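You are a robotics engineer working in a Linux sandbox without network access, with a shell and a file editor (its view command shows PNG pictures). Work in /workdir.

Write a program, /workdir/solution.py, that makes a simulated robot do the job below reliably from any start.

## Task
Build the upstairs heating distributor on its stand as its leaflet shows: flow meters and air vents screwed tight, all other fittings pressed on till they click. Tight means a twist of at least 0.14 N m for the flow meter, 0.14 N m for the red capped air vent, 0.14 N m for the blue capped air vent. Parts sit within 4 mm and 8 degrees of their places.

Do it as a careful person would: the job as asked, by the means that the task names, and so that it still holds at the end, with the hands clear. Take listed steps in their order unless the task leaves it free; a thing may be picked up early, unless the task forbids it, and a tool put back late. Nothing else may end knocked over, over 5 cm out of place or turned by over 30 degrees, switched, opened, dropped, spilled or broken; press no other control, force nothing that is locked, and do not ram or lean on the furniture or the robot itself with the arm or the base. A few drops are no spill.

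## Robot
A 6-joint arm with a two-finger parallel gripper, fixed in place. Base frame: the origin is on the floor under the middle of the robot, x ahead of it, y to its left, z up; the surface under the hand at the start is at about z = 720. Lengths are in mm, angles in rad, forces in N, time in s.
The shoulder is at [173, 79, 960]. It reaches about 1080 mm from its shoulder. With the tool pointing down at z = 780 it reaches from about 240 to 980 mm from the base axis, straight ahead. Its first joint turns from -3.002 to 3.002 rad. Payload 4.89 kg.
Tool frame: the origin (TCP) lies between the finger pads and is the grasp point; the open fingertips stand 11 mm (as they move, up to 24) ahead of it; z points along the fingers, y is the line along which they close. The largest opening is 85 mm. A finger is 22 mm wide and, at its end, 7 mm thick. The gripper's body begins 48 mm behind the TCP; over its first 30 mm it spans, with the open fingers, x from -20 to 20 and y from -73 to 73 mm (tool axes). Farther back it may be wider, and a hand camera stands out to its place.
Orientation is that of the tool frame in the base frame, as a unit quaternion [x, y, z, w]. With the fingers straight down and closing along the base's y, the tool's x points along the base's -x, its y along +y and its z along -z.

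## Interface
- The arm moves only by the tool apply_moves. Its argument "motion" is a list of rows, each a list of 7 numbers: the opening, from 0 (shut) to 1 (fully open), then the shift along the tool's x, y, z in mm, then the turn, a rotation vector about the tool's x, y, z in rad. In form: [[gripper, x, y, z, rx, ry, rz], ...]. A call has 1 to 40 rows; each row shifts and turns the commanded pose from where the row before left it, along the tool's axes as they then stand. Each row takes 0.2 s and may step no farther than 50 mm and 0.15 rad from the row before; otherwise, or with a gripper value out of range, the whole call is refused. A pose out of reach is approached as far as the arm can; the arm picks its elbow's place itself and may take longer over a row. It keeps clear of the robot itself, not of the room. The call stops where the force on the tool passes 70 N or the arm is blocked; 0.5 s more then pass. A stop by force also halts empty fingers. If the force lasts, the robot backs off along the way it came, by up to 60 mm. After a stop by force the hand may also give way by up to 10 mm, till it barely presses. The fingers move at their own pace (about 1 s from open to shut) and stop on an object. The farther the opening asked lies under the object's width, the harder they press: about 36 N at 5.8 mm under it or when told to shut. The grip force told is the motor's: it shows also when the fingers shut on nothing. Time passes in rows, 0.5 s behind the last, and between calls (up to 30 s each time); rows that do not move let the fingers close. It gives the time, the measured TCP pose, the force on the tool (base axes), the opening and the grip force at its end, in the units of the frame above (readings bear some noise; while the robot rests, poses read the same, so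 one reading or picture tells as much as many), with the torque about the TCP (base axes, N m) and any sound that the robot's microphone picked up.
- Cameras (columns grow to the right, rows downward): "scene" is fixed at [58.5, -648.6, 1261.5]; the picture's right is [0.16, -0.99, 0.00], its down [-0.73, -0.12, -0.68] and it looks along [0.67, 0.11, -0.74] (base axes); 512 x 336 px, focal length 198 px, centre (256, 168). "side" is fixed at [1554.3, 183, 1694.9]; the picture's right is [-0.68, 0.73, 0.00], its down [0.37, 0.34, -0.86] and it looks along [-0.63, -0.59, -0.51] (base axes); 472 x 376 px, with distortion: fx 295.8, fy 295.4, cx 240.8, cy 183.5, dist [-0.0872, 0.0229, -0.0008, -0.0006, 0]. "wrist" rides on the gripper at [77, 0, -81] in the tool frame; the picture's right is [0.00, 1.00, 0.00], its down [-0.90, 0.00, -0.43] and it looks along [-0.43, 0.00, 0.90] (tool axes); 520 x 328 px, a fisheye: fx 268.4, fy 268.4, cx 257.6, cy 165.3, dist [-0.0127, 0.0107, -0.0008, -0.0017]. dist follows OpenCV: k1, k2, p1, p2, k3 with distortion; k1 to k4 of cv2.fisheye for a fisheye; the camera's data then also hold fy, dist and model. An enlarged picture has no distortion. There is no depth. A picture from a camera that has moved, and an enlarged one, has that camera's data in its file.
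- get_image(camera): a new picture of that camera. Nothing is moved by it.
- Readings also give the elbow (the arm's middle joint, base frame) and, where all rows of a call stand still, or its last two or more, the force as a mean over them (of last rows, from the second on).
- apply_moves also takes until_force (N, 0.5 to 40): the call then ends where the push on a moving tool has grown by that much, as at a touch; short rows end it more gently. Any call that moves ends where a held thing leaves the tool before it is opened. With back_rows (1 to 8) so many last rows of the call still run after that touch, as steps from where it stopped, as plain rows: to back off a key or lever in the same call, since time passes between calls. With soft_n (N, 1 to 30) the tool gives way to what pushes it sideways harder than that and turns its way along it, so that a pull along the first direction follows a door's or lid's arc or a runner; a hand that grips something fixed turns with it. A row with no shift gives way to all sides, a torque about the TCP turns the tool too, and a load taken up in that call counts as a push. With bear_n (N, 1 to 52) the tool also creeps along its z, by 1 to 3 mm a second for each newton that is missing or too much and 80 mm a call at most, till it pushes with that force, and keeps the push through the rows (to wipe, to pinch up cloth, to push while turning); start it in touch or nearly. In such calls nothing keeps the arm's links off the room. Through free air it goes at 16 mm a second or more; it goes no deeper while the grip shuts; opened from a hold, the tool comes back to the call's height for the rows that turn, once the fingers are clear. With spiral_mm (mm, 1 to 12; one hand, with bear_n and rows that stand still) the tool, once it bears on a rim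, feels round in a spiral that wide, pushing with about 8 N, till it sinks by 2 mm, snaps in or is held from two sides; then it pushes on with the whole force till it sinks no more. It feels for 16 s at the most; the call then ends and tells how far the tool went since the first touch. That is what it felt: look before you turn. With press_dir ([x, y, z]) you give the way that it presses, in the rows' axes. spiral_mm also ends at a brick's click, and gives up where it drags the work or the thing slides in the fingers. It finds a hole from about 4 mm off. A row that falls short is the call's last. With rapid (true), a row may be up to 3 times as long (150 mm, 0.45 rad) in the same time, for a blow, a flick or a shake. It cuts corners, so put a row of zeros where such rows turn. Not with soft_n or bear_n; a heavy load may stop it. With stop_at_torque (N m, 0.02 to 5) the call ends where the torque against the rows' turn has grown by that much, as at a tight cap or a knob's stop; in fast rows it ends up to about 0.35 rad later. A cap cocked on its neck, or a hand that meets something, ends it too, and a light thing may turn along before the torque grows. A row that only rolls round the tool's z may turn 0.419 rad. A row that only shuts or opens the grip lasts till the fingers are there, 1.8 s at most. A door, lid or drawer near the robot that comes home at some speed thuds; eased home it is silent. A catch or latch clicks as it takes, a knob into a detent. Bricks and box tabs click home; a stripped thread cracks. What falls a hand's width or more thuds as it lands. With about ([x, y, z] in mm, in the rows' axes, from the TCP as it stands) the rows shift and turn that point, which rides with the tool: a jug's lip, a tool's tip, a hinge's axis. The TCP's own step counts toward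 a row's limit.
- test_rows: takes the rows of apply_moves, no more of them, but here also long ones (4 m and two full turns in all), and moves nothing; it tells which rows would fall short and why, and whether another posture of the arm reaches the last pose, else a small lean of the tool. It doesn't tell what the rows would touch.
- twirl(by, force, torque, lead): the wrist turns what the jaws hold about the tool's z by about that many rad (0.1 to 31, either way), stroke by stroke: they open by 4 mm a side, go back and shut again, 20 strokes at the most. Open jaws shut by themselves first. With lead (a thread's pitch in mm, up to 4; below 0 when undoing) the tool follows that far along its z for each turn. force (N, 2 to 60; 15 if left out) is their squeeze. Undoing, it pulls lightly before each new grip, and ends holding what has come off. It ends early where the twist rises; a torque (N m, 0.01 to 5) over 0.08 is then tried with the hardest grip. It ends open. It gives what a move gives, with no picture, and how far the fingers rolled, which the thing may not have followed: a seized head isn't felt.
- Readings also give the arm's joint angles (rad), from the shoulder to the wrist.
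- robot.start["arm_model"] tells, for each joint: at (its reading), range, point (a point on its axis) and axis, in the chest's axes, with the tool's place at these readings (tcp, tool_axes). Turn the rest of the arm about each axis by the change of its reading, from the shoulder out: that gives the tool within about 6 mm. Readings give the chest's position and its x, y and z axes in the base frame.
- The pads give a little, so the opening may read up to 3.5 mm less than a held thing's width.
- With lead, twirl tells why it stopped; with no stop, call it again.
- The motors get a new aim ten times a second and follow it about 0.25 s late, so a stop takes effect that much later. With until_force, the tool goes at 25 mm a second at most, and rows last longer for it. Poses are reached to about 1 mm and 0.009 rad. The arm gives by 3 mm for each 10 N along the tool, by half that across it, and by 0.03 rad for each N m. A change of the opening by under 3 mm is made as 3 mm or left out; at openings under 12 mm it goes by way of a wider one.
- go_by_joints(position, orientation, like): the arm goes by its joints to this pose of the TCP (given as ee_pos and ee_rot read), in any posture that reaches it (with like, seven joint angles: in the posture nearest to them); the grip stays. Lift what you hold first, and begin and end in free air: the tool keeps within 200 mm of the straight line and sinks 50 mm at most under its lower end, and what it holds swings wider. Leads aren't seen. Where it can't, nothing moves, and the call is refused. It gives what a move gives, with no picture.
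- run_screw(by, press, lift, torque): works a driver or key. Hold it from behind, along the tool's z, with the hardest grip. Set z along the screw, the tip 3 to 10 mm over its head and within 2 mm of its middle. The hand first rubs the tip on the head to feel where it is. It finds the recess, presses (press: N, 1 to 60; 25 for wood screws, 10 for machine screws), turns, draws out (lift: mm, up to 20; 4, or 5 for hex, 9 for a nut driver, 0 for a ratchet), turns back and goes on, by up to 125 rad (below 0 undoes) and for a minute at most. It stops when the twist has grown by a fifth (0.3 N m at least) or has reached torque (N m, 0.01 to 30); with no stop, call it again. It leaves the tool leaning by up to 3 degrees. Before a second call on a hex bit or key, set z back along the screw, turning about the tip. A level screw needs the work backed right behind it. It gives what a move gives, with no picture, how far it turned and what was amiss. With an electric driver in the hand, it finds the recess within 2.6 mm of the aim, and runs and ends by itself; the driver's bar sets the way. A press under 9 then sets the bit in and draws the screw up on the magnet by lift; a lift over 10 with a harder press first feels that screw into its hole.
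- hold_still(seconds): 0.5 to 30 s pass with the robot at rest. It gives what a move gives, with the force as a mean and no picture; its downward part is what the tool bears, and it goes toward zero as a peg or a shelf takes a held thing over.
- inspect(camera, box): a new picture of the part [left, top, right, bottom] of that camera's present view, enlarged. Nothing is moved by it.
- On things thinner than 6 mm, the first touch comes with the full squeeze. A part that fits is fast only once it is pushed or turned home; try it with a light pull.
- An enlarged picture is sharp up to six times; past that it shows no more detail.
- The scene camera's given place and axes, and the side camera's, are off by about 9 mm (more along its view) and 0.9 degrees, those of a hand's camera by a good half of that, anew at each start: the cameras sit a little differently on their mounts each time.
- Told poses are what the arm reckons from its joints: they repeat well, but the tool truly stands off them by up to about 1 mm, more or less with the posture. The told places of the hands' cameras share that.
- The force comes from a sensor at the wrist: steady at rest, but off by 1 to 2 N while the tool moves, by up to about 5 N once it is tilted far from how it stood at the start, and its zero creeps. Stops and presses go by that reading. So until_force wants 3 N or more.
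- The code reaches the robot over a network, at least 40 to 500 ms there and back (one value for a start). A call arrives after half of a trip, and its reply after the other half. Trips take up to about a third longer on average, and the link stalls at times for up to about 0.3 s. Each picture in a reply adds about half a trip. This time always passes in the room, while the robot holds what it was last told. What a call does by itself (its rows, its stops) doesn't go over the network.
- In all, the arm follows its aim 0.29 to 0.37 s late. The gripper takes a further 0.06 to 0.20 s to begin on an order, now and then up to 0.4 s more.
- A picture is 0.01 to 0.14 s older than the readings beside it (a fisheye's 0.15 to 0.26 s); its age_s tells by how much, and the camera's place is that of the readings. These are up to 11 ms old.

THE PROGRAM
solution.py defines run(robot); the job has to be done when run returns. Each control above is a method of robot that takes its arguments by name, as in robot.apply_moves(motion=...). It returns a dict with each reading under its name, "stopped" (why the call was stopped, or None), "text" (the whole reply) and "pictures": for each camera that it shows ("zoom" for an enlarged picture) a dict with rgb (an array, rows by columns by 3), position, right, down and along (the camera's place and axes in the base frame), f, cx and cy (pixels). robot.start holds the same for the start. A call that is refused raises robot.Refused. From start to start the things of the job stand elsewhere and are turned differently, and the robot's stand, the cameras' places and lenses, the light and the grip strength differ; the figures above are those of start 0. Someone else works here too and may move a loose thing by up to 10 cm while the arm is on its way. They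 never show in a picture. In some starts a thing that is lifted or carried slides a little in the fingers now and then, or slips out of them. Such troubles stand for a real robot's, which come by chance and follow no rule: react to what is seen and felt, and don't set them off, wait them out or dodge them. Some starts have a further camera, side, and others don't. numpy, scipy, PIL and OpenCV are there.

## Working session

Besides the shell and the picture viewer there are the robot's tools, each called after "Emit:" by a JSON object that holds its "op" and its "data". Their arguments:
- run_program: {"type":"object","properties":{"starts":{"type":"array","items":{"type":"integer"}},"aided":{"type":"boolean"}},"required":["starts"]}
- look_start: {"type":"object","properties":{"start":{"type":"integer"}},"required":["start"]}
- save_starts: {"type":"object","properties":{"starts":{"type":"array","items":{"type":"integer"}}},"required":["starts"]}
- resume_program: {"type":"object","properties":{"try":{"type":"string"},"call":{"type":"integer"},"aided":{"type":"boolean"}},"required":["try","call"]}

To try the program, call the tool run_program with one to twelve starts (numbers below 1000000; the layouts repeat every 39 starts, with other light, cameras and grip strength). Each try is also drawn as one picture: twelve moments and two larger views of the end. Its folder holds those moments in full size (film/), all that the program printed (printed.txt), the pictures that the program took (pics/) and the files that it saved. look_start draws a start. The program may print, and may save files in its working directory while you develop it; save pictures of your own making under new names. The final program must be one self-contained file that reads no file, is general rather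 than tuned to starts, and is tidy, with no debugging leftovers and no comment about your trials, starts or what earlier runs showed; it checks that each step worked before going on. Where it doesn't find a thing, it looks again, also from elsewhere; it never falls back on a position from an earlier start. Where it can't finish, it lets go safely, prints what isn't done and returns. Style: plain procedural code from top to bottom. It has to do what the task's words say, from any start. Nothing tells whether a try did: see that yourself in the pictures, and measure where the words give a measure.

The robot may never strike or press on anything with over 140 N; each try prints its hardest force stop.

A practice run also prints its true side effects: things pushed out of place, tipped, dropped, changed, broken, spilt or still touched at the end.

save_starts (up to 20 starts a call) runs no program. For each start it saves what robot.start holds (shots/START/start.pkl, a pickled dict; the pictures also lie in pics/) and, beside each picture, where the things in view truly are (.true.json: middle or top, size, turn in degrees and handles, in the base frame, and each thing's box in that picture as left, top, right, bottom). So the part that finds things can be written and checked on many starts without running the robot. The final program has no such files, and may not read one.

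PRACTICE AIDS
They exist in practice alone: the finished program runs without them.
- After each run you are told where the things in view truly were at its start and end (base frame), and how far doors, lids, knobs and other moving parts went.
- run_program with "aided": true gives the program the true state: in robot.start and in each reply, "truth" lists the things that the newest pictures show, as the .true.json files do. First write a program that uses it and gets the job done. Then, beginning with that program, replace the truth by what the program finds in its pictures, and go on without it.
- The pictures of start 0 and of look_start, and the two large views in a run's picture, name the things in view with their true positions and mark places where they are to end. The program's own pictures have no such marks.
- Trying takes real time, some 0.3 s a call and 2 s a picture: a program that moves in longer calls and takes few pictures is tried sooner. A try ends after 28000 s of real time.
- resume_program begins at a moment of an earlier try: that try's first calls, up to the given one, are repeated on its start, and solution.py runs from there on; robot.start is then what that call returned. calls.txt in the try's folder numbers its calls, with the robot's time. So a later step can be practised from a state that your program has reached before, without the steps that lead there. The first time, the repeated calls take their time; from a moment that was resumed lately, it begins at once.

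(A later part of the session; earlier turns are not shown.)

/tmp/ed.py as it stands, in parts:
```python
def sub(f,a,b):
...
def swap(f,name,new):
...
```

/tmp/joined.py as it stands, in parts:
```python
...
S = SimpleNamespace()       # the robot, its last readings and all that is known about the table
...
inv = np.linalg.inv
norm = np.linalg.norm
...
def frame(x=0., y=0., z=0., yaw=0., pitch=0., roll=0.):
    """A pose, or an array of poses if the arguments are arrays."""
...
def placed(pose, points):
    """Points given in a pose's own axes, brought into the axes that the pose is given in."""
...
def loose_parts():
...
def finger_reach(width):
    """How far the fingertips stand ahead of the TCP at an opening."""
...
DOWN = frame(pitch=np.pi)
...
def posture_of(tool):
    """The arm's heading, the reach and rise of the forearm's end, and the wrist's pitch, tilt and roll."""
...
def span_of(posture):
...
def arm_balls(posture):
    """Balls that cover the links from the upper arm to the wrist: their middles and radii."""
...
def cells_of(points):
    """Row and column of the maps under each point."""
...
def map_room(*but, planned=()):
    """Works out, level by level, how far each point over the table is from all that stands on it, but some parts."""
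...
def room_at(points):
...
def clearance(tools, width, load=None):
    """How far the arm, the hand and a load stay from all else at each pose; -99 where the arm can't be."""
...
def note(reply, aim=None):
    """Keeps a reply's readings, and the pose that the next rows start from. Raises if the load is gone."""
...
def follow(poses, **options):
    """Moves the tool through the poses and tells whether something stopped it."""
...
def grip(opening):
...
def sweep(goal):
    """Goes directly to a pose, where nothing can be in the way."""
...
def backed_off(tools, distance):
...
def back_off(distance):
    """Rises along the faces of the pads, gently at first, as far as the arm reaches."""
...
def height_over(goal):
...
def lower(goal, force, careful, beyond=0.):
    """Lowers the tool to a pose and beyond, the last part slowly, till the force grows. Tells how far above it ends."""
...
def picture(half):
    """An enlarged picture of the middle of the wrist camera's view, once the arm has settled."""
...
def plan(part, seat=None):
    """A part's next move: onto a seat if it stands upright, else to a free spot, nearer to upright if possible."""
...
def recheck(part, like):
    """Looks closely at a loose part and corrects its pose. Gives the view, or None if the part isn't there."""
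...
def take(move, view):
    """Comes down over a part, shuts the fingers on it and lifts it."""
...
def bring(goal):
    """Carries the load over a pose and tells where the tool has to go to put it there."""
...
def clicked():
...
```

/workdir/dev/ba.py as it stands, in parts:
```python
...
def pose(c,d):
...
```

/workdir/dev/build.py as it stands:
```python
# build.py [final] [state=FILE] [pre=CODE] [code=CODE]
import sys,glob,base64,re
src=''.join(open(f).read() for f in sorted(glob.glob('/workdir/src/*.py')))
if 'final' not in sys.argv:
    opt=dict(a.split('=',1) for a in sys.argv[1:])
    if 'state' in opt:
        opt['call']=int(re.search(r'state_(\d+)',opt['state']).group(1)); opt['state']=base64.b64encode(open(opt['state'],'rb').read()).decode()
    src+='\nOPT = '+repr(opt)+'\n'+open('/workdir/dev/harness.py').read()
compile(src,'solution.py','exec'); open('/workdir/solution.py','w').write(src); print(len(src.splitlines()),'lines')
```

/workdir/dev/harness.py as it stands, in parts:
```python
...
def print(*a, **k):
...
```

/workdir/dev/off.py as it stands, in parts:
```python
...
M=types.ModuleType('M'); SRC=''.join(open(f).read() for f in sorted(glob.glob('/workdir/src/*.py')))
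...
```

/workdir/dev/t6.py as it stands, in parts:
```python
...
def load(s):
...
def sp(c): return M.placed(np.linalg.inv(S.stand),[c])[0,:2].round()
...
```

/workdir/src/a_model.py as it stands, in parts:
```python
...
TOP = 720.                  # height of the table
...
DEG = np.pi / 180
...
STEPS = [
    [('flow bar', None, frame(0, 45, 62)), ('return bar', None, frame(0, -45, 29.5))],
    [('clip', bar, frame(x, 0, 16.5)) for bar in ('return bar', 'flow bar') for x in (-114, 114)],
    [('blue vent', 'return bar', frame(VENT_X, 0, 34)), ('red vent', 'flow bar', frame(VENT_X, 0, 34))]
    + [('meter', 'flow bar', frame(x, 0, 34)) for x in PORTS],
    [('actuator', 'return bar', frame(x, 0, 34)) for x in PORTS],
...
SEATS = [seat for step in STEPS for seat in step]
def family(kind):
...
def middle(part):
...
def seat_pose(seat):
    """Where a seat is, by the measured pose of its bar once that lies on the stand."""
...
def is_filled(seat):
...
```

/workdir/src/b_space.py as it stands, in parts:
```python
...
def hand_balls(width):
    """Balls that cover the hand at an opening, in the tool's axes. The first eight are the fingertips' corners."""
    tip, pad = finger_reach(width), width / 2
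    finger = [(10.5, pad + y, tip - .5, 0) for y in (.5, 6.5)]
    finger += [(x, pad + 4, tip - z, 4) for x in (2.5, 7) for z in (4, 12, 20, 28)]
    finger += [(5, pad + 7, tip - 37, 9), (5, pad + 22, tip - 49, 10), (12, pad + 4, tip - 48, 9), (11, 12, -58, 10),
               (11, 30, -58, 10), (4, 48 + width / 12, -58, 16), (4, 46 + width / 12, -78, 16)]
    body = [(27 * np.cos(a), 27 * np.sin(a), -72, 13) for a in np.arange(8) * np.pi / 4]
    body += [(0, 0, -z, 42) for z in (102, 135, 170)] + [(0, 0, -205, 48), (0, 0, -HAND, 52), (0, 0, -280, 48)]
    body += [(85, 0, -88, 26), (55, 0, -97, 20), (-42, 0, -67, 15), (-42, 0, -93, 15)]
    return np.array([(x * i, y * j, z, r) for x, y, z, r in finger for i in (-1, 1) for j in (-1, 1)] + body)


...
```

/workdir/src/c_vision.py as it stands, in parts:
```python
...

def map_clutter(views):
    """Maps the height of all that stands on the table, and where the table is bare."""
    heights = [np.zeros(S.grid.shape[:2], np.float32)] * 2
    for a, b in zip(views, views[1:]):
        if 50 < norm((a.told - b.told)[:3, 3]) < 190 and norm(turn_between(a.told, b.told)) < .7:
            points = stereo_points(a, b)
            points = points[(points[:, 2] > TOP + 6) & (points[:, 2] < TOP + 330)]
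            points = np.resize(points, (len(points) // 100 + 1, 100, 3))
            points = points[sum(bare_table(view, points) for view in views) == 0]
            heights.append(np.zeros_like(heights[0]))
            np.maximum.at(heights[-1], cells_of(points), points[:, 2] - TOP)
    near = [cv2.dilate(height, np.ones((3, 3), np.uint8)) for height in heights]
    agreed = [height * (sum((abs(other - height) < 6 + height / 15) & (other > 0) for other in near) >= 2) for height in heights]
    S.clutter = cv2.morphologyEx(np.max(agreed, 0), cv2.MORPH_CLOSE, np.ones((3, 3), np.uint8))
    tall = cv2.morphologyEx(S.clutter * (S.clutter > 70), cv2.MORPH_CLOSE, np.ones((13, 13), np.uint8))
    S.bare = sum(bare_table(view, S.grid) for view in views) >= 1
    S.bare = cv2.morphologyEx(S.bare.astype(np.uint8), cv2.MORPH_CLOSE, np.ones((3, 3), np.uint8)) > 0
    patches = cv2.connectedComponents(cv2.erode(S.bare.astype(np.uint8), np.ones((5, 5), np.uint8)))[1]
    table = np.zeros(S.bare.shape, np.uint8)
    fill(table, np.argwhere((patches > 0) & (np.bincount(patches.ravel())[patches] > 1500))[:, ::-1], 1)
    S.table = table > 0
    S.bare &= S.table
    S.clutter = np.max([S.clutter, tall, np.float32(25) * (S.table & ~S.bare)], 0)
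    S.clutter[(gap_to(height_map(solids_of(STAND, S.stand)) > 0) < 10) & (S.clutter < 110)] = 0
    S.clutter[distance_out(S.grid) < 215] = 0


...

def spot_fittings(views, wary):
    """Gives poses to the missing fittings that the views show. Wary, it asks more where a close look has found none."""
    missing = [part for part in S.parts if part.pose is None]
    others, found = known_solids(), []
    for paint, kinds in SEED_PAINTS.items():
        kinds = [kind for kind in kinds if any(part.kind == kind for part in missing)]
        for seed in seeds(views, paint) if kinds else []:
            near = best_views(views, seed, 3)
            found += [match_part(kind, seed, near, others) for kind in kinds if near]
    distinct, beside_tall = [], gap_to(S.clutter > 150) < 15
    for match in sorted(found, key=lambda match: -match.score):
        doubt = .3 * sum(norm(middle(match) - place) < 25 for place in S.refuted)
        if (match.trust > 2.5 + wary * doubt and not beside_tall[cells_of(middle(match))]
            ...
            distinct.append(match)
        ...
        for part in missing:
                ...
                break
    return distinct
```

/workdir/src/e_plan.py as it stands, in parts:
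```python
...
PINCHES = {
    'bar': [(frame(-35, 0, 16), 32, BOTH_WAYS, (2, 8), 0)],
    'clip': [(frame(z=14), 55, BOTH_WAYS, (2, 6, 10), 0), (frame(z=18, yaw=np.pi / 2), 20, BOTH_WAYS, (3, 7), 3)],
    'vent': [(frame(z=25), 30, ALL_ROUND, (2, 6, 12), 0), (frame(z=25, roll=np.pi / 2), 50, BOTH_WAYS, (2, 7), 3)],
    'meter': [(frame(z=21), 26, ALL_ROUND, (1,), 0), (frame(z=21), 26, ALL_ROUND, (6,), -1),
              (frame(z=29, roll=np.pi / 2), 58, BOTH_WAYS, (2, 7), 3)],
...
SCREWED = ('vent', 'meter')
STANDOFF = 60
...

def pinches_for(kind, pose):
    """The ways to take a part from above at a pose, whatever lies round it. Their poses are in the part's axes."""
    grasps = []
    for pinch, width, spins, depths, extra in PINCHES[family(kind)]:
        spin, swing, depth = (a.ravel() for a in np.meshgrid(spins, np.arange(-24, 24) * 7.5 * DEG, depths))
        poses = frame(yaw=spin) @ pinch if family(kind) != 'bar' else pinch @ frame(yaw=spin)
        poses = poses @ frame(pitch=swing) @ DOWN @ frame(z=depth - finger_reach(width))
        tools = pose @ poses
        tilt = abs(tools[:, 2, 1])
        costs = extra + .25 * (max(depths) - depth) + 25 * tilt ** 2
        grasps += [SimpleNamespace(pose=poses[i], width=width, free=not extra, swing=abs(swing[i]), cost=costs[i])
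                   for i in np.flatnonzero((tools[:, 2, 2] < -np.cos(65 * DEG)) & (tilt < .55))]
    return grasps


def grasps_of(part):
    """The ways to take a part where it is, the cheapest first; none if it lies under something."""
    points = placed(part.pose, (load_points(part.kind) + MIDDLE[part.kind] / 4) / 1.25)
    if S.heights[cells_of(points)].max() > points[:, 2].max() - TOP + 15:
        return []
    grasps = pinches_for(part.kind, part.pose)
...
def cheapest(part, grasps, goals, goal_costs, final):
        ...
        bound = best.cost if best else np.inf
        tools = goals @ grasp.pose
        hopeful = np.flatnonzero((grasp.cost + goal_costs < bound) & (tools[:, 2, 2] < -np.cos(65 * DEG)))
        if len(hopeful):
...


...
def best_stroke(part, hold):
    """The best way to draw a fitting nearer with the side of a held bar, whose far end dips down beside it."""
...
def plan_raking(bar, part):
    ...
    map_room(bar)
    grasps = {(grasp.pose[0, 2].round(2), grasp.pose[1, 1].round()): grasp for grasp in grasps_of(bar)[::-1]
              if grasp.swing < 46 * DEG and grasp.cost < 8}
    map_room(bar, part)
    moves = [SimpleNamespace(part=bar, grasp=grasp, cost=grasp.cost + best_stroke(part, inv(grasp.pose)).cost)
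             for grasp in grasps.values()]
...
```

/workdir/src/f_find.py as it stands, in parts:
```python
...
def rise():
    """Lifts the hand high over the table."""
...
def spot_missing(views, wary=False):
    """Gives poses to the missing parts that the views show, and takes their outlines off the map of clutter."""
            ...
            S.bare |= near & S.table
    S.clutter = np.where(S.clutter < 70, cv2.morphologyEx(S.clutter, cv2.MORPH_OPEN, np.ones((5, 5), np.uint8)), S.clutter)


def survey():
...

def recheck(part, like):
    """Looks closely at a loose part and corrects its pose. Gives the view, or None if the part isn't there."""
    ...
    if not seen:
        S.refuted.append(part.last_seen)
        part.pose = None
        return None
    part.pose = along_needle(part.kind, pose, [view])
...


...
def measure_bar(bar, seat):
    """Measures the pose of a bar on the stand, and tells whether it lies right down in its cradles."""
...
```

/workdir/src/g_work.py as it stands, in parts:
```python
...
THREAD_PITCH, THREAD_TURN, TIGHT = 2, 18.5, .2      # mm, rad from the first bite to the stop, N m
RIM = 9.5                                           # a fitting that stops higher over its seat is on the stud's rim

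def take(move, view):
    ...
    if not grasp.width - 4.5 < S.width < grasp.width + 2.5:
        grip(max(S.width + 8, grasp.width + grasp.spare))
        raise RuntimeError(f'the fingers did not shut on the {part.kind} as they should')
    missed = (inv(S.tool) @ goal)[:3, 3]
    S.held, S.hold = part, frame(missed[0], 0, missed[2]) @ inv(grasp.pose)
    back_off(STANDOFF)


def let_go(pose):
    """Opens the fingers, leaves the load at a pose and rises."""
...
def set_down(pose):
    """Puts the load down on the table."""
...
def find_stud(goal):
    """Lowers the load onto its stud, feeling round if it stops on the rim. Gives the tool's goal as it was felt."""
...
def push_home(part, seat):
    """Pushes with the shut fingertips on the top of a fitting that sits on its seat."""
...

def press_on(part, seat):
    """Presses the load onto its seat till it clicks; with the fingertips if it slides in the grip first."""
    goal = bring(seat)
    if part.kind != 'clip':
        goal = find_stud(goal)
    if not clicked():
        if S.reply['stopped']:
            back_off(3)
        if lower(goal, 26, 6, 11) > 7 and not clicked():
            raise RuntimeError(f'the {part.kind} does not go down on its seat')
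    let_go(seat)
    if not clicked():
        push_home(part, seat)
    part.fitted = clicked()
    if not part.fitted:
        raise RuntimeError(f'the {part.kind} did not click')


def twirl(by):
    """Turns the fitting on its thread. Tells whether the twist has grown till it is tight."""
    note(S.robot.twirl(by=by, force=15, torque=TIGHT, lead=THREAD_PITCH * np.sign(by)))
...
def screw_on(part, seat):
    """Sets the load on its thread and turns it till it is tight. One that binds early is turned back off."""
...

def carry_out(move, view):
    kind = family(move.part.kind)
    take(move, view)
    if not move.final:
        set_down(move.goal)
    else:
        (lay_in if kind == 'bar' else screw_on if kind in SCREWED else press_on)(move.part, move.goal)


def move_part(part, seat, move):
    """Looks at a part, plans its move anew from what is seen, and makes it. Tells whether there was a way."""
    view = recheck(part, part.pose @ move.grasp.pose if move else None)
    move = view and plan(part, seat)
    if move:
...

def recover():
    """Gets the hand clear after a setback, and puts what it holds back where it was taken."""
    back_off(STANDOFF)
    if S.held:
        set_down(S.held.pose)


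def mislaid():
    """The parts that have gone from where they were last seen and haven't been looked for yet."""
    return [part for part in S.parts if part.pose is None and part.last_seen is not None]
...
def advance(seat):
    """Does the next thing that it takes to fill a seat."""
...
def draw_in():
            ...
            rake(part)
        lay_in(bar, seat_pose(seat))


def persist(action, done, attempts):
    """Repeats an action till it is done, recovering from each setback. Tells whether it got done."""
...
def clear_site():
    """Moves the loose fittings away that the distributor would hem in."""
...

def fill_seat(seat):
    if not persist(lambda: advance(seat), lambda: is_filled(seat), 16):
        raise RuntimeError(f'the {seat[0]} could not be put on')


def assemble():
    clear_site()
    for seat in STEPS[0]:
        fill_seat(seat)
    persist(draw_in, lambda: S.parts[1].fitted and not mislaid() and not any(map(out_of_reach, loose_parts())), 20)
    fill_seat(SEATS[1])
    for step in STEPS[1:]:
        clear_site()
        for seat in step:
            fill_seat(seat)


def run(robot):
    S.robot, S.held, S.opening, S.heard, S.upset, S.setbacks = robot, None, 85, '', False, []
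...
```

View /workdir/view/a.png

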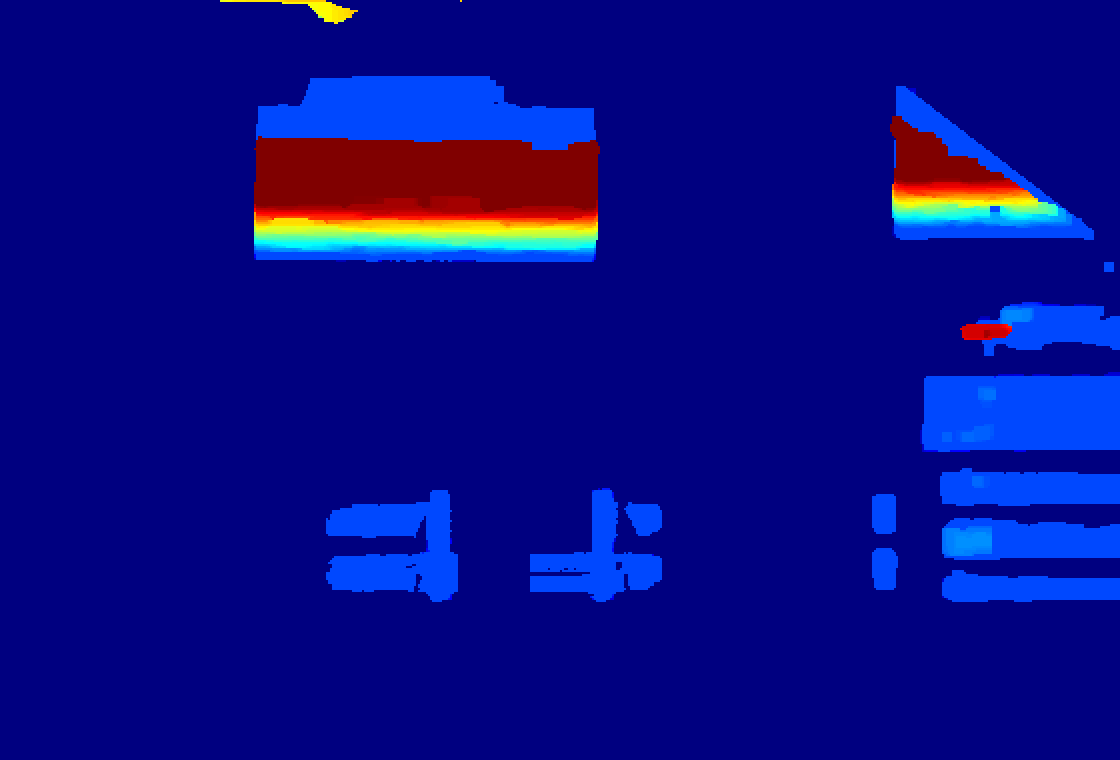

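```bash
cd /workdir && cat > /tmp/a.py <<'E'
import sys; sys.path.insert(0,'dev')
from t6 import *
for st in ('runs/023_start20/state_0083.bin','20','17','21','29','30','35','37'):
  load(st); print(st, sp(M.SHOULDER))
  part=bar=S.parts[1]; M.map_room(bar,S.parts[0])
  for lean in (0,-6,-12):
   for x in (-35,0):
    T=np.array([bar.pose@M.frame(x,0,16,roll=lean*M.DEG)@M.frame(yaw=s)@M.frame(pitch=p*M.DEG)@M.DOWN@M.frame(z=6-M.finger_reach(32)) for s in (0,np.pi) for p in np.arange(-30,31,7.5)])
    c=M.clearance(T,32); k=c.argmax(); l,r=M.arm_balls(M.posture_of(T[k])); g=M.room_at(l)-r; j=g.argmin()
    print('  ',lean,x,c.max().round(),k,M.span_of(M.posture_of(T[k])).round(),j,g[j],M.placed(np.linalg.inv(S.stand),[l[j]])[0].round(),S.heights[M.cells_of(l[j])])
E
python /tmp/a.py
```

```text
runs/023_start20/state_0083.bin [-160.  696.]
   0 -35 -16.0 0 801.0 13 -16.0 [-81. 298. 322.] 229.0
   0 0 -16.0 0 802.0 13 -16.0 [-66. 301. 321.] 238.0
   -6 -35 16.0 1 776.0 13 16.0 [-68. 313. 366.] 256.0
   -6 0 1.0 4 789.0 13 2.0 [-11. 327. 354.] 25.0
   -12 -35 34.0 3 753.0 13 37.5 [-40. 331. 393.] 25.0
   -12 0 1.0 4 763.0 13 32.5 [-11. 338. 383.] 25.0
20 [-159.  696.]
   0 -35 -16.0 0 801.0 13 -16.0 [-81. 299. 323.] 231.22015
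   0 0 -16.0 0 802.0 13 -16.0 [-65. 302. 322.] 236.52182
   -6 -35 20.0 0 777.0 13 20.0 [-81. 308. 360.] 248.17636
   -6 0 1.0 4 788.0 13 2.0 [-10. 328. 355.] 25.0
   -12 -35 34.0 3 753.0 13 38.0668095533249 [-39. 331. 394.] 25.0
   -12 0 1.0 4 763.0 13 32.5 [-10. 338. 384.] 25.0
17 [-108.  696.]
   0 -35 -38.0 2 801.0 13 -38.35664338210108 [-25. 302. 333.] 232.38936
   0 0 -30.0 4 808.0 13 -30.0 [ 19. 311. 317.] 248.01581
   -6 -35 12.0 5 781.0 13 12.0 [ 18. 324. 366.] 258.31424
   -6 0 -2.0 2 776.0 13 2.0 [-10. 317. 372.] 279.5219
   -12 -35 34.0 5 755.0 14 33.79677722368001 [ 17. 301. 405.] 223.79517
   -12 0 -2.0 0 754.0 13 11.904177069519392 [-38. 315. 383.] 257.58035
21 [-259.  597.]
   0 -35 34.0 2 716.0 20 61.5 [-238.  107.  393.] 0.0
   0 0 1.0 0 711.0 20 61.5 [-255.  105.  379.] 0.0
   -6 -35 34.0 3 697.0 21 61.5 [-216.   90.  382.] 0.0
   -6 0 1.0 4 716.0 20 61.5 [-175.  113.  391.] 0.0
   -12 -35 34.0 3 672.0 21 61.5 [-216.  106.  382.] 0.0
   -12 0 1.0 4 691.0 21 61.5 [-170.   98.  377.] 0.0
29 [-58. 698.]
   0 -35 -14.0 4 803.0 13 -14.0 [ 33. 305. 332.] 255.132
   0 0 -14.0 3 803.0 13 -14.0 [ 33. 305. 332.] 255.132
   -6 -35 22.0 2 777.0 13 22.0 [  4. 311. 372.] 257.98984
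   -6 0 2.0 0 781.0 13 2.264544899393286 [ -9. 305. 358.] 250.8802
   -12 -35 34.0 3 749.0 13 44.287815404256435 [ 18. 324. 400.] 25.0
   -12 0 2.0 0 757.0 13 32.0 [-10. 313. 382.] 258.5134
30 [-160.  697.]
   0 -35 -28.0 0 802.0 13 -28.0 [-81. 299. 321.] 251.97935
   0 0 -28.0 1 804.0 13 -28.0 [-53. 306. 321.] 259.28134
   -6 -35 13.0 15 778.0 13 13.46140760329763 [-54. 318. 368.] 25.0
   -6 0 1.0 4 790.0 13 3.5 [-11. 328. 353.] 25.0
   -12 -35 34.0 3 754.0 13 37.78322406097368 [-40. 332. 393.] 25.0
   -12 0 1.0 4 764.0 13 35.0 [-11. 338. 382.] 25.0
35 [-209.  647.]
   0 -35 34.0 2 758.0 13 42.533802683044314 [-82. 287. 398.] 190.4178
   0 0 1.0 0 755.0 13 37.5 [-94. 280. 392.] 180.39322
   -6 -35 34.0 3 736.0 19 61.5 [-198.  173.  392.] 0.0
   -6 0 2.0 7 780.0 13 24.0 [  1. 312. 363.] 229.97961
   -12 -35 34.0 3 711.0 20 61.5 [-198.  156.  383.] 0.0
   -12 0 4.0 0 709.0 5 61.5 [-87. 394. 369.] 25.0
37 [-208.  647.]
   0 -35 29.0 1 755.0 13 30.0 [-95. 282. 398.] 195.25273
   0 0 1.0 0 755.0 13 37.5 [-93. 280. 391.] 195.02782
   -6 -35 34.0 3 737.0 13 48.06933728605691 [-68. 301. 418.] 241.45213
   -6 0 1.0 5 759.0 13 25.24044535915141 [-26. 310. 395.] 248.1291
   -12 -35 34.0 3 711.0 19 61.5 [-198.  186.  400.] 59.209755
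   -12 0 1.0 5 734.0 13 44.257975201775935 [-26. 319. 414.] 259.63336
```

```bash
cd /workdir && cat > dev/x1.py <<'E'
def exp():
    pose=S.stand@frame(115,-45,46)
    part,move=min(((p,plan(p,pose)) for p in loose_parts() if p.kind=='clip'), key=lambda o:o[1].cost if o[1] else 99)
    view=recheck(part,part.pose@move.grasp.pose); move=plan(part,pose); take(move,view)
    goal=bring(move.goal); picture(130)
    for dx,dy in [(x,0) for x in (-6,-4,-3,-2,-1,0,1,2,3)]+[(-1,y) for y in (-4,-3,-2,-1,1,2,3,4)]:
        g=frame(*(S.stand[:3,:3]@(dx,dy,0)))@goal
        sweep(backed_off(g,20))
        st=follow(backed_off(g,np.r_[np.arange(19,-3,-.6)]),until_force=5)
        v=picture(130)
        t=[x for x in S.truth if x['name']=='saddle clip']; c=min((placed(inv(S.stand),[x['centre']])[0] for x in t),key=lambda c:norm(c-(115,-45,57)))
        print('PROBE',dx,dy,'tool',(inv(S.stand)@S.tool)[:3,3],'h',round(height_over(g),1),st,'F',np.array(S.reply['ft_force'])@S.stand[:3,:3],'truth',c,S.heard)
        if clicked(): S.heard=''
        back_off(20)
exp()
E
python dev/build.py state=runs/023_start3/state_0099.bin "code=$(cat dev/x1.py)"
```

```text
1697 lines
```

Emit:
{"op": "resume_program", "data": {"try": "runs/023_start3", "call": 99, "aided": true}}

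```text
start 3: the program ran to its end; ended at 459 s after 78 calls; force stops 0; side effects: mani clip1 is still touched; picture: runs/024_start3/film.png
truly, at the start (base frame, mm): flow bar middle [641.0, -547.0, 750.0], turned 45.0 degrees; return bar middle [686.0, -592.0, 750.0], turned 45.0 degrees; saddle clip middle [449.0, -363.0, 731.0], turned 177.0 degrees; saddle clip middle [425.0, -779.0, 731.0], turned -11.0 degrees; saddle clip middle [94.0, -576.0, 731.0], turned 70.0 degrees; saddle clip middle [314.0, -494.0, 731.0], turned 180.0 degrees; flow meter middle [839.0, -8.0, 733.0], turned 0.0 degrees; flow meter middle [969.0, -270.0, 733.0], turned -47.0 degrees; flow meter middle [607.0, -141.0, 733.0], turned -64.0 degrees; flow meter middle [915.0, -396.0, 733.0], turned -75.0 degrees; red capped air vent middle [521.0, -270.0, 735.0], turned 137.0 degrees; blue capped air vent middle [403.0, -673.0, 735.0], turned 139.0 degrees; valve actuator middle [657.0, -230.0, 740.0], turned -40.0 degrees; valve actuator middle [829.0, -271.0, 740.0], turned 86.0 degrees; valve actuator middle [735.0, -193.0, 740.0], turned 14.0 degrees; valve actuator middle [876.0, -207.0, 740.0], turned -104.0 degrees
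truly, at the end (base frame, mm): flow bar middle [503.0, -409.0, 800.0], turned 45.0 degrees; return bar middle [567.0, -473.0, 767.0], turned 45.0 degrees; saddle clip middle [449.0, -363.0, 731.0], turned 177.0 degrees; saddle clip middle [668.0, -366.0, 808.0], turned 45.0 degrees; saddle clip middle [94.0, -576.0, 731.0], turned 70.0 degrees; saddle clip middle [509.0, -530.0, 777.0], turned -135.0 degrees; flow meter middle [839.0, -8.0, 733.0], turned 0.0 degrees; flow meter middle [969.0, -270.0, 733.0], turned -47.0 degrees; flow meter middle [607.0, -141.0, 733.0], turned -64.0 degrees; flow meter middle [915.0, -396.0, 733.0], turned -75.0 degrees; red capped air vent middle [521.0, -270.0, 735.0], turned 137.0 degrees; blue capped air vent middle [403.0, -673.0, 735.0], turned 139.0 degrees; valve actuator middle [657.0, -230.0, 740.0], turned -40.0 degrees; valve actuator middle [829.0, -271.0, 740.0], turned 86.0 degrees; valve actuator middle [735.0, -193.0, 740.0], turned 14.0 degrees; valve actuator middle [876.0, -207.0, 740.0], turned -104.0 degrees
PROBE -6 0 tool [109.6 -45.   69.1] h -0.8 True F [ 0.4 -0.1  0.8] truth [109.  -45.2  57. ] 
PROBE -4 0 tool [111.6 -45.1  68.9] h -1.0 True F [ 0.3 -0.1  1.1] truth [111.9 -45.2  57. ] 
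PROBE -3 0 tool [112.  -45.   69.1] h -0.8 True F [0.4 0.1 1. ] truth [111.9 -45.2  57. ] 
PROBE -2 0 tool [113.6 -45.2  78.9] h 9.0 True F [0.4 0.6 0.1] truth [113.3 -45.2  66. ] 
PROBE -1 0 tool [115.7 -44.5  71.9] h 2.0 True F [2.5 1.2 0.1] truth [116.1 -45.2  59. ] 
PROBE 0 0 tool [114.1 -44.9  70.5] h 0.6 True F [0.1 0.2 0.9] truth [114.  -45.9  58. ] 
PROBE 1 0 tool [116.9 -45.   78.8] h 8.9 True F [-0.1  0.4 -0.5] truth [117.5 -45.2  66. ] 
PROBE 2 0 tool [118.1 -45.1  79.4] h 9.5 True F [0.1 0.7 0.5] truth [118.2 -45.9  67. ] 
PROBE 3 0 tool [118.  -45.   73.5] h 3.6 True F [0.4 0.6 0.7] truth [117.5 -45.2  61. ] 
PROBE -1 -4 tool [114.1 -48.8  80.9] h 11.0 True F [0.1 0.1 0.7] truth [114.  -48.8  68. ] 
PROBE -1 -3 tool [114.8 -48.   81. ] h 11.1 True F [-0.2 -0.6  0.4] truth [114.7 -48.1  68. ] 
PROBE -1 -2 tool [114.7 -46.6  80.6] h 10.7 True F [-0.2  0.5  0.9] truth [114.7 -46.6  68. ] 
PROBE -1 -1 tool [114.6 -46.   79.8] h 9.9 True F [-0.2  0.4  0.4] truth [114.7 -46.6  67. ] 
PROBE -1 1 tool [113.9 -44.5  70.4] h 0.5 True F [0.6 0.5 0.8] truth [114.  -44.5  58. ] 
PROBE -1 2 tool [115.2 -43.7  73.8] h 3.9 True F [ 0.6 -1.3 -0.4] truth [115.4 -44.5  62. ] 
PROBE -1 3 tool [114.5 -41.3  80.9] h 11.0 True F [0.4 0.4 0.5] truth [114.  -41.7  68. ] 
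PROBE -1 4 tool [114.4 -41.3  81.3] h 11.4 True F [-0.   0.1  0.8] truth [114.  -41.7  69. ] 
filled 3 t 459.0 cpu 3 wall 343
```

```bash
cd /workdir && grep -h "push_home/lower" runs/023*/trace.txt | cut -c1-170; python dev/tv.py runs/023_start13 99 204 | cut -c1-250;  python dev/tv.py runs/023_start23 60 143 | cut -c1-250; for s in 0 2 3 13 23; do python dev/tv.py runs/023_start$s | grep -E "(actuator|handle|dial) final" | sed 's/from.*\] ^/^/' | cut -c1-150; done
```

```text
522 press_on/push_home/lower 20 {'until_force': 38} t 1864.5 [690.4, -319.8, 823.4] F [-8.7, 5.8, 37.2] T [0.29, 0.23, 0.01] w 0.0 heard: snap
551 press_on/push_home/lower 20 {'until_force': 38} t 1936.2 [754.3, -384.5, 856.6] F [-7.9, 5.4, 36.0] T [0.27, 0.19, 0.0] w 0.0 heard: snap
619 press_on/push_home/lower 20 {'until_force': 38} t 1998.6 [548.5, -490.5, 824.1] F [0.4, 1.0, 4.3] T [-0.06, 0.04, 0.0] w 0.0 heard: snap STOP
152 press_on/push_home/lower 20 {'until_force': 38} t 428.2 [638.1, -277.9, 846.1] F [-1.8, 0.8, 3.3] T [-0.1, 0.01, -0.05] w 0.0 stopped in row 14: the force on the tool
169 press_on/push_home/lower 20 {'until_force': 38} t 470.3 [643.9, -270.1, 850.3] F [-1.4, 1.3, 4.9] T [-0.09, -0.04, 0.02] w 0.0 STOP
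195 press_on/push_home/lower 20 {'until_force': 38} t 532.7 [644.5, -271.0, 848.7] F [0.1, 0.3, 4.8] T [0.01, 0.2, -0.01] w 0.0 STOP
609 press_on/push_home/lower 20 {'until_force': 38} t 2148.7 [477.9, -563.6, 823.6] F [-0.5, 2.0, 5.6] T [-0.14, 0.08, -0.02] w 0.0 heard: snap STOP
651 press_on/push_home/lower 20 {'until_force': 38} t 2255.1 [414.5, -498.9, 856.6] F [0.5, 2.8, 5.2] T [-0.23, 0.18, -0.02] w 0.0 heard: snap STOP
168 press_on/push_home/lower 20 {'until_force': 38} t 440.4 [778.0, -263.3, 811.3] F [-7.5, 4.8, 32.0] T [0.03, 0.27, 0.03] w 0.0
644 press_on/push_home/lower 20 {'until_force': 38} t 2183.5 [547.9, -491.8, 823.9] F [0.7, 0.8, 4.2] T [-0.03, 0.11, 0.03] w 0.0 heard: snap STOP
662 press_on/push_home/lower 20 {'until_force': 38} t 2230.4 [485.3, -428.4, 856.9] F [2.6, -0.7, 5.3] T [-0.07, 0.2, 0.02] w 0.0 heard: snap STOP
114 press_on/push_home/lower 20 {'until_force': 38} t 295.9 [669.8, -369.4, 811.1] F [-7.0, 6.1, 34.0] T [0.14, 0.2, -0.02] w 0.0
576 press_on/push_home/lower 20 {'until_force': 38} t 2027.6 [441.8, -598.9, 823.4] F [-1.1, 1.8, 3.9] T [-0.05, -0.07, 0.01] w 0.0 heard: snap STOP

  bar True[-1.1 -45.3 29.5] return bar: [-0. 0.3 -4.]
= 99
  105 actuator to spot c35.5 w 40 16 sw90 from [419.8 -51.2] to [344.4 182.6] ^0.9 w39.6 ^0.0
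= 115
  119 actuator to spot c35.9 w 40 16 sw112 from [223.5 -208.7] to [-25.1 -155.8] ^-0.7 w39.6 ^-0.2
= 129 ^0.1 w32.0
  139 actuator [305.7 -200.4] 991 ^0.6
  144  to [333.1 -119.9] True
  144 actuator [394.6 -205.3] 1044 ^1.1
  149  to [408.6 -152.1] True ^-0.0
  bar True[-0.2 -45.3 29.5] return bar: [0.4 -0.3 -4.]
= 157
  161 !!! search actuator (array([301.3, -93.2, 20.]), 'actuator: [0.4 0.1 0.] yaw -49.0 vs 40 tilt 91 vs 90')
= 161
  165 actuator to spot c32.2 w 40 16 sw98 from [302.2 -93.3] to [194.3 142.3] ^-0.1 w39.2 ^-0.1
= 175 ^-0.6 w32.0
  185 actuator [417.5 -150.6] 1014 ^-0.9
  190  to [405.5 -66.4] True ^0.2
  bar True[0.2 -45.5 29.5] return bar: [-0.1 0.4 -4.]
= 198
  202 !!! search actuator (array([347. , -43.6, 20.]), 'actuator: [-0.8 -2.4 0.] yaw 177.0 vs -95 tilt 91 vs 90')
= 202 return bar
= 202 clip
  204 clip final c2.1 w 55 16 sw0 from [-409.7 -61.] to [-113.7 -45.1]
 ^0.5 w54.0 ^1.7
= 67 flow bar
  69 flow bar final c0.2 w 32 16 sw15 from [-34.5 -150.7] to [0. 45.] ^0.2 w31.9 ^5.4 ^5.4 ^5.3 ^14.1 ^13.6 ^6.0
  bar True[0.1 45.3 62.] flow bar: [-0.3 -0.1 -3.5]
= 98 return bar
  100 return bar final c0.1 w 32 16 sw7 from [-34.5 -213.2] to [-0. -45.] ^0.1 w31.9 ^-0.2
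  bar True[0.2 -45.1 29.5] return bar: [0.8 0.7 -4.]
= 114 ^-0.0 w31.9
  124 actuator [401.5 -170.8] 1021 ^0.1
  129  to [408.2 -56.] True ^-0.1
  bar True[-0.7 -45.4 29.5] return bar: [0.2 0.6 -4.]
= 137
  141 !!! search actuator (array([433., -60., 20.]), 'actuator: [-0.9 -0.7 0.] yaw 16.0 vs 100 tilt 91 vs 90')
= 141 return bar
= 141 clip
  143 clip final c2.0 w 55 16 sw0 from [330.4 230.7] to [-114.7 -45.2]
  355 actuator final c0.0 w 40 16 sw0 ^-0.3 w39.6 ^1.9 heard: snap STOP ^0.9
  381 actuator final c0.0 w 40 16 sw0 ^-0.2 w39.6 ^1.8 heard: snap STOP ^0.5
  407 actuator final c0.0 w 40 16 sw0 ^-0.2 w39.6 ^1.3 heard: snap STOP ^0.4
  445 actuator final c0.0 w 40 16 sw0 ^-0.3 w39.6 [451 take/back_off LEFT]
  471 actuator final c0.0 w 40 16 sw0 ^-0.1 w39.6 ^1.9 heard: snap ^0.4
  508 blue handle final c1.4 w 54 16 sw0 ^0.1 w53.9 ^1.5 ^-1.3 heard: snap ^-0.3
  537 red handle final c0.3 w 54 16 sw0 ^-0.3 w53.9 ^2.2 ^1.2 heard: snap ^0.4
  554 blue dial final c0.0 w 37.5 16 sw0 ^0.0 w38.1 ^4.8 heard: snap ^-0.9
  568 red dial final c0.4 w 37.5 16 sw0 ^-0.9 w37.6 ^5.7 heard: snap ^0.8
  455 actuator final c0.0 w 40 16 sw0 ^-0.0 w39.2 ^1.6 heard: snap ^-0.9
  480 actuator final c0.0 w 40 16 sw0 ^-0.1 w39.6 ^1.7 heard: snap ^-0.9
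  518 actuator final c0.0 w 40 16 sw0 ^-0.6 w39.6 ^1.9 heard: snap ^-1.0
  556 actuator final c0.0 w 40 16 sw0 ^-0.5 w39.6 ^1.8 heard: snap ^-0.8
  594 blue handle final c1.4 w 54 16 sw0 ^-0.9 w54.0 ^1.6 ^-2.2 heard: snap STOP ^-0.1
  636 red handle final c0.2 w 54 16 sw0 ^0.4 w54.0 ^2.5 ^-3.3 heard: snap STOP ^0.4
  654 blue dial final c0.3 w 37.5 16 sw0 ^0.1 w37.6 ^5.5 heard: snap ^-3.4
  668 red dial final c0.1 w 37.5 16 sw0 ^-0.2 w37.6 ^5.0 heard: snap ^-3.4
  421 actuator final c0.0 w 40 16 sw0 ^-0.1 w39.4 ^1.6 heard: snap STOP ^0.7
  447 actuator final c0.0 w 40 16 sw0 ^-0.4 w39.8 ^1.9 heard: snap ^0.6
  472 actuator final c0.0 w 40 16 sw0 ^-0.6 w39.8 ^1.8 heard: snap STOP ^0.8
  510 actuator final c0.0 w 40 16 sw0 ^0.2 w39.8 heard: thud stopped in row 4: the held t [517 press_on/bring/travel LEFT]
  524 actuator final c0.0 w 40 16 sw0 ^0.1 w39.8 ^1.9 heard: snap STOP ^0.8
  562 blue handle final c1.4 w 54 16 sw0 ^0.8 w53.8 ^1.6 ^-2.1 heard: snap STOP ^-0.3
  603 red handle final c0.4 w 54 16 sw0 ^0.7 w53.8 ^2.1 heard: snap ^-2.4
  617 blue dial final c0.1 w 37.5 16 sw0 ^-0.6 w37.4 ^4.7 heard: snap ^-0.6
  631 red dial final c0.1 w 37.5 16 sw0 ^-0.5 w37.4 ^5.1 heard: snap ^-0.4
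  491 actuator final c0.0 w 40 16 sw0 ^-0.2 w39.6 ^1.8 heard: snap ^0.8
  516 actuator final c0.0 w 40 16 sw0 ^-0.1 w39.6 ^1.7 heard: snap ^0.6
  541 actuator final c0.0 w 40 16 sw0 ^-0.2 w39.6 ^1.6 heard: snap STOP ^0.4
  567 actuator final c0.0 w 40 16 sw0 ^-0.3 w39.2 ^1.6 heard: snap ^0.3
  604 blue handle final c1.4 w 54 16 sw0 ^0.1 w54.0 ^1.7 ^-1.8 heard: snap STOP ^0.4
  634 red handle final c0.2 w 54 16 sw0 ^-0.4 w54.0 ^2.5 heard: snap ^-1.7
  648 blue dial final c0.3 w 37.5 16 sw0 ^-0.1 w37.6 ^4.7 heard: snap ^-0.3
  662 red dial final c0.4 w 37.5 16 sw0 ^0.3 w37.6 ^5.1 heard: snap ^-0.9
  463 actuator final c0.0 w 40 16 sw0 ^0.6 w39.1 ^10.6 spiral39.1  [-0.5, 0.1, -8.9] SANK heard: snap STOP ^0.3
  490 actuator final c0.0 w 40 16 sw0 ^-0.2 w39.1 ^6.7 heard: snap STOP ^4.5
  516 actuator final c0.0 w 40 16 sw0 ^-0.3 w39.6 ^1.7 heard: snap ^-0.1
  554 actuator final c0.0 w 40 16 sw0 ^0.4 w39.1 [560 take/back_off LEFT]
  567 actuator final c0.0 w 40 16 sw0 ^0.1 w39.6 ^1.7 heard: snap STOP ^0.4
  605 blue handle final c1.5 w 54 16 sw0 ^-0.1 w54.0 [611 take/back_off LEFT]
  630 blue handle final c1.5 w 54 16 sw0 ^0.3 w54.0 ^1.6 ^-2.5 heard: snap STOP ^0.2
  647 red handle final c0.4 w 54 16 sw0 ^0.4 w54.0 ^2.2 ^-2.5 heard: snap STOP ^0.7
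  665 blue dial final c0.2 w 37.5 16 sw0 ^0.0 w37.9 ^4.5 heard: snap ^-2.7
  679 red dial final c0.2 w 37.5 16 sw0 ^-0.3 w37.7 ^12.4 spiral37.7  [-2.3, -0.2, -4.6] SANK heard: snap ^-2.8
```

```bash
cd /workdir && cat > /tmp/e.py <<'E'
import sys; sys.path.insert(0,'dev')
from ed import *
sub('a_model.py',"frame(x, 0, 16.5)) for bar in ('return bar', 'flow bar') for x in (-114, 114)]","frame(x, 0, 16.5)) for bar in ('return bar', 'flow bar') for x in (-114.3, 114.3)]")
sub('b_space.py',"""(5, pad + 22, tip - 49, 10), (12, pad + 4, tip - 48, 9), (11, 12, -58, 10),
               (11, 30, -58, 10), (4, 48 + width / 12, -58, 16), (4, 46 + width / 12, -78, 16)]""","""(6, pad + 24, tip - 49, 10.5), (12, pad + 4, tip - 48, 9), (11, 12, -58, 10),
               (11, 30, -58, 10), (4, 49 + width / 12, -58, 16), (4, 46 + width / 12, -78, 16)]""")
swap('e_plan.py','pinches_for','''
def pinches_for(kind, pose):
    """The ways to take a part from above at a pose, whatever lies round it.

    Each has the tool's pose in the part's axes as it comes down, and as it holds. The two differ where a bar is
    met a little aslant, to spare the arm's reach, and then squares itself between the pads.
    """
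    grasps, leans = [], np.array([0, 5, -5, 10, -10] if family(kind) == 'bar' else [0]) * DEG
    for pinch, width, spins, depths, extra in PINCHES[family(kind)]:
        spin, swing, depth, lean = (a.ravel() for a in np.meshgrid(spins, np.arange(-24, 24) * 7.5 * DEG, depths, leans))
        pads = frame(yaw=spin) @ pinch if family(kind) != 'bar' else pinch @ frame(yaw=spin)
        hand = frame(pitch=swing) @ DOWN @ frame(z=depth - finger_reach(width))
        poses, holds = pads @ frame(roll=lean) @ hand, pads @ hand
        tools = pose @ poses
        tilt = abs(tools[:, 2, 1])
        costs = extra + .25 * (max(depths) - depth) + 25 * tilt ** 2 + 10 * abs(lean)
        grasps += [SimpleNamespace(pose=poses[i], held=holds[i], width=width, free=not extra, swing=abs(swing[i]), cost=costs[i])
                   for i in np.flatnonzero((tools[:, 2, 2] < -np.cos(65 * DEG)) & (tilt < .55))]
    return grasps
''')
sub('e_plan.py',"tools = goals @ grasp.pose\n","tools = goals @ grasp.held\n")
sub('e_plan.py',"(grasp.pose[0, 2].round(2), grasp.pose[1, 1].round())","(grasp.held[0, 2].round(2), grasp.held[1, 1].round())")
sub('e_plan.py',"best_stroke(part, inv(grasp.pose))","best_stroke(part, inv(grasp.held))")
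sub('g_work.py',"""        grip(max(S.width + 8, grasp.width + grasp.spare))
""","""        grip(max(S.width + 8, grasp.width + grasp.spare))
        refute(part)
""")
sub('g_work.py',"frame(missed[0], 0, missed[2]) @ inv(grasp.pose)","frame(missed[0], 0, missed[2]) @ inv(grasp.held)")
sub('f_find.py','''def recheck(part, like):''','''def refute(part):
    """Gives up what was believed about a part's pose. It will be looked for from there."""
    part.pose, part.last_seen = None, middle(part)
    S.refuted.append(part.last_seen)


def recheck(part, like):''')
sub('f_find.py',"""        S.refuted.append(part.last_seen)
        part.pose = None
        return None""","""        refute(part)
        return None""")
swap('g_work.py','lay_in','''
def hop_down(goal, force, beyond):
    """Lifts the load a little, moves it over a goal close by and lowers it there. Tells how far above it ends."""
    if height_over(goal) < 25:
        sweep(backed_off(goal, height_over(goal) + 7))
    return lower(goal, force, 12, beyond)


def feel_along(goal, way, rim):
    """Lowers the load gently, and while it stops on a rim, again a little to either side. Ends at the deepest goal."""
    heights = []
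    for shift in SHIFTS:
        heights.append(hop_down(frame(*shift * way) @ goal, 10, 8))
        if heights[-1] < rim:
            break
    deepest = frame(*SHIFTS[np.argmin(heights)] * way) @ goal
    if min(heights) < heights[-1]:
        hop_down(deepest, 10, 8)
    return deepest


def lay_in(bar):
    """Lowers a bar into its cradles, feeling along where a collar catches on one of them."""
    seat = next(seat_pose(seat) for seat in SEATS if seat[0] == bar.kind)
    feel_along(bring(seat), seat[:3, 0], 3.5)
    let_go(seat)
    bar.fitted = measure_bar(bar, seat)
    if not bar.fitted:
        raise RuntimeError(f'the {bar.kind} does not lie right in its cradles')
''')
swap('g_work.py','press_on','''
def press_on(part, seat):
    """Presses the load onto its seat till it clicks; with the fingertips if it slides in the grip first.

    A clip has no stud to guide it: it is felt over its cradle, and pressed at several places along the bar.
    """
    clip, goal = part.kind == 'clip', bring(seat)
    goal = feel_along(goal, seat[:3, 1], 7.5) if clip else find_stud(goal)
    for shift in SHIFTS if clip else [0]:
        if not clicked():
            hop_down(frame(*shift * seat[:3, 0]) @ goal, 26, 11)
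    if height_over(goal) > 7 and not clicked():
        raise RuntimeError(f'the {part.kind} does not go down on its seat')
    let_go(seat)
    if not clicked():
        push_home(part, seat)
    part.fitted = clicked()
    if not part.fitted:
        raise RuntimeError(f'the {part.kind} did not click')
''')
sub('g_work.py',"""RIM = 9.5 ""","""SHIFTS = (0, 1.5, -1.5, 3, -3)                      # where a thing is tried that doesn't go in at once
RIM = 9.5 """)
swap('g_work.py','carry_out','''
def carry_out(move, view):
    kind = family(move.part.kind)
    take(move, view)
    if not move.final:
        set_down(move.goal)
    elif kind == 'bar':
        lay_in(move.part)
    elif kind in SCREWED:
        screw_on(move.part, move.goal)
    else:
        press_on(move.part, move.goal)
''')
swap('g_work.py','recover','''
def recover():
    """Gets the hand clear after a setback. A bar that it holds goes on the stand, a fitting back where it was."""
    back_off(STANDOFF)
    if S.held and family(S.held.kind) == 'bar':
        lay_in(S.held)
    elif S.held:
        set_down(S.held.pose)
''')
sub('g_work.py',"        lay_in(bar, seat_pose(seat))","        lay_in(bar)")
swap('g_work.py','run','''
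def leave():
    """Lets go of what the hand still holds, low over the table, and lifts the hand clear."""
    if S.held:
        lower(frame(z=TOP - S.aim[2, 3]) @ S.aim, 5, 30)
        let_go(S.tool @ S.hold)
    rise()
    S.left = True


def run(robot):
    S.robot, S.held, S.opening, S.heard, S.upset, S.setbacks = robot, None, 85, '', False, []
    S.tint, S.mount_fix, S.refuted, S.surveyed, S.left = None, np.eye(4), [], False, False
    S.parts = [SimpleNamespace(kind=kind, pose=None, last_seen=None, fitted=False) for kind, _, _ in SEATS]
    note(robot.start)
    S.heading_for = S.tool
    done = persist(survey, lambda: S.surveyed, 3) and assemble()
    if not persist(leave, lambda: S.left, 3):
        S.upset = False
        persist(leave, lambda: S.left, 1)
    if not done:
        print('Not done, still to be put on:', ', '.join(part.kind for part in S.parts if not part.fitted) + '.')
''')
swap('g_work.py','fill_seat','''
def fill_seat(seat):
    return persist(lambda: advance(seat), lambda: is_filled(seat), 16)
''')
swap('g_work.py','assemble','''
def assemble():
    """Goes through the leaflet's steps, and tells whether all got done. No step is begun before the last is whole."""
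    for step in STEPS:
        clear_site()
        if not all([fill_seat(seat) for seat in step]):
            return False
        if step is STEPS[0]:
            persist(draw_in, lambda: S.parts[1].fitted and not mislaid() and not any(map(out_of_reach, loose_parts())), 20)
            if not fill_seat(SEATS[1]):
                return False
    return True
''')
sub('f_find.py',"""    map_clutter(views)
    spot_missing(views)
""","""    map_clutter(views)
    S.refuted = 3 * spot_missing(views)
    S.surveyed = True
""")
sub('f_find.py',"    spot_fittings(views, wary)\n","    strangers = spot_fittings(views, wary)\n")
sub('f_find.py',"np.ones((5, 5), np.uint8)), S.clutter)\n","np.ones((5, 5), np.uint8)), S.clutter)\n    return strangers\n")
sub('c_vision.py',"""                break
    return distinct""","""                break
    return [middle(match) for match in distinct if not any(part.pose is match.pose for part in missing)]""")
E
python /tmp/e.py; grep -n "spot_fittings\|distinct" dev/*.py; grep -n "g.pose\|grasp.pose" dev/t6.py dev/t10.py | cut -c1-120
```

```text
dev/t3.py:20:    print('t',time.time()-t); D=M.spot_fittings(V); print('t',time.time()-t)
dev/t7.py:19:    M.lay_grid(); M.map_clutter(V); D=[]; sf=M.spot_fittings; M.spot_fittings=lambda v,w:D.extend(sf(v,w)); t=time.time(); M.spot_missing(V); M.spot_fittings=sf
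dev/t6.py:22:        M.look_at(M.middle(p),300 if 'bar' in p.kind else 200,100,p.pose@g.pose); S.opening=g.width+g.spare
dev/t6.py:23:        M.travel(M.backed_off(p.pose@g.pose,M.STANDOFF)); S.held,S.hold=p,np.linalg.inv(g.pose); S.width=g.
dev/t6.py:24:        M.travel(M.backed_off(m.goal@g.pose,45 if 'bar' in p.kind else 30))
dev/t6.py:27:        M.map_room(p); c=M.clearance(m.goal@g.pose@M.frame(yaw=M.ALL_ROUND),g.width+14); c=c[c>-90].min()
dev/t6.py:31:    S.held=None; p.pose=m.goal; p.fitted=m.final; S.aim=S.tool=M.backed_off(m.goal@g.pose,M.STANDOFF)
dev/t10.py:5:def fake_take(m,v): S.held,S.hold=m.part,np.linalg.inv(m.grasp.pose); print(f'  take sw{m.grasp.swing/M.DEG
```

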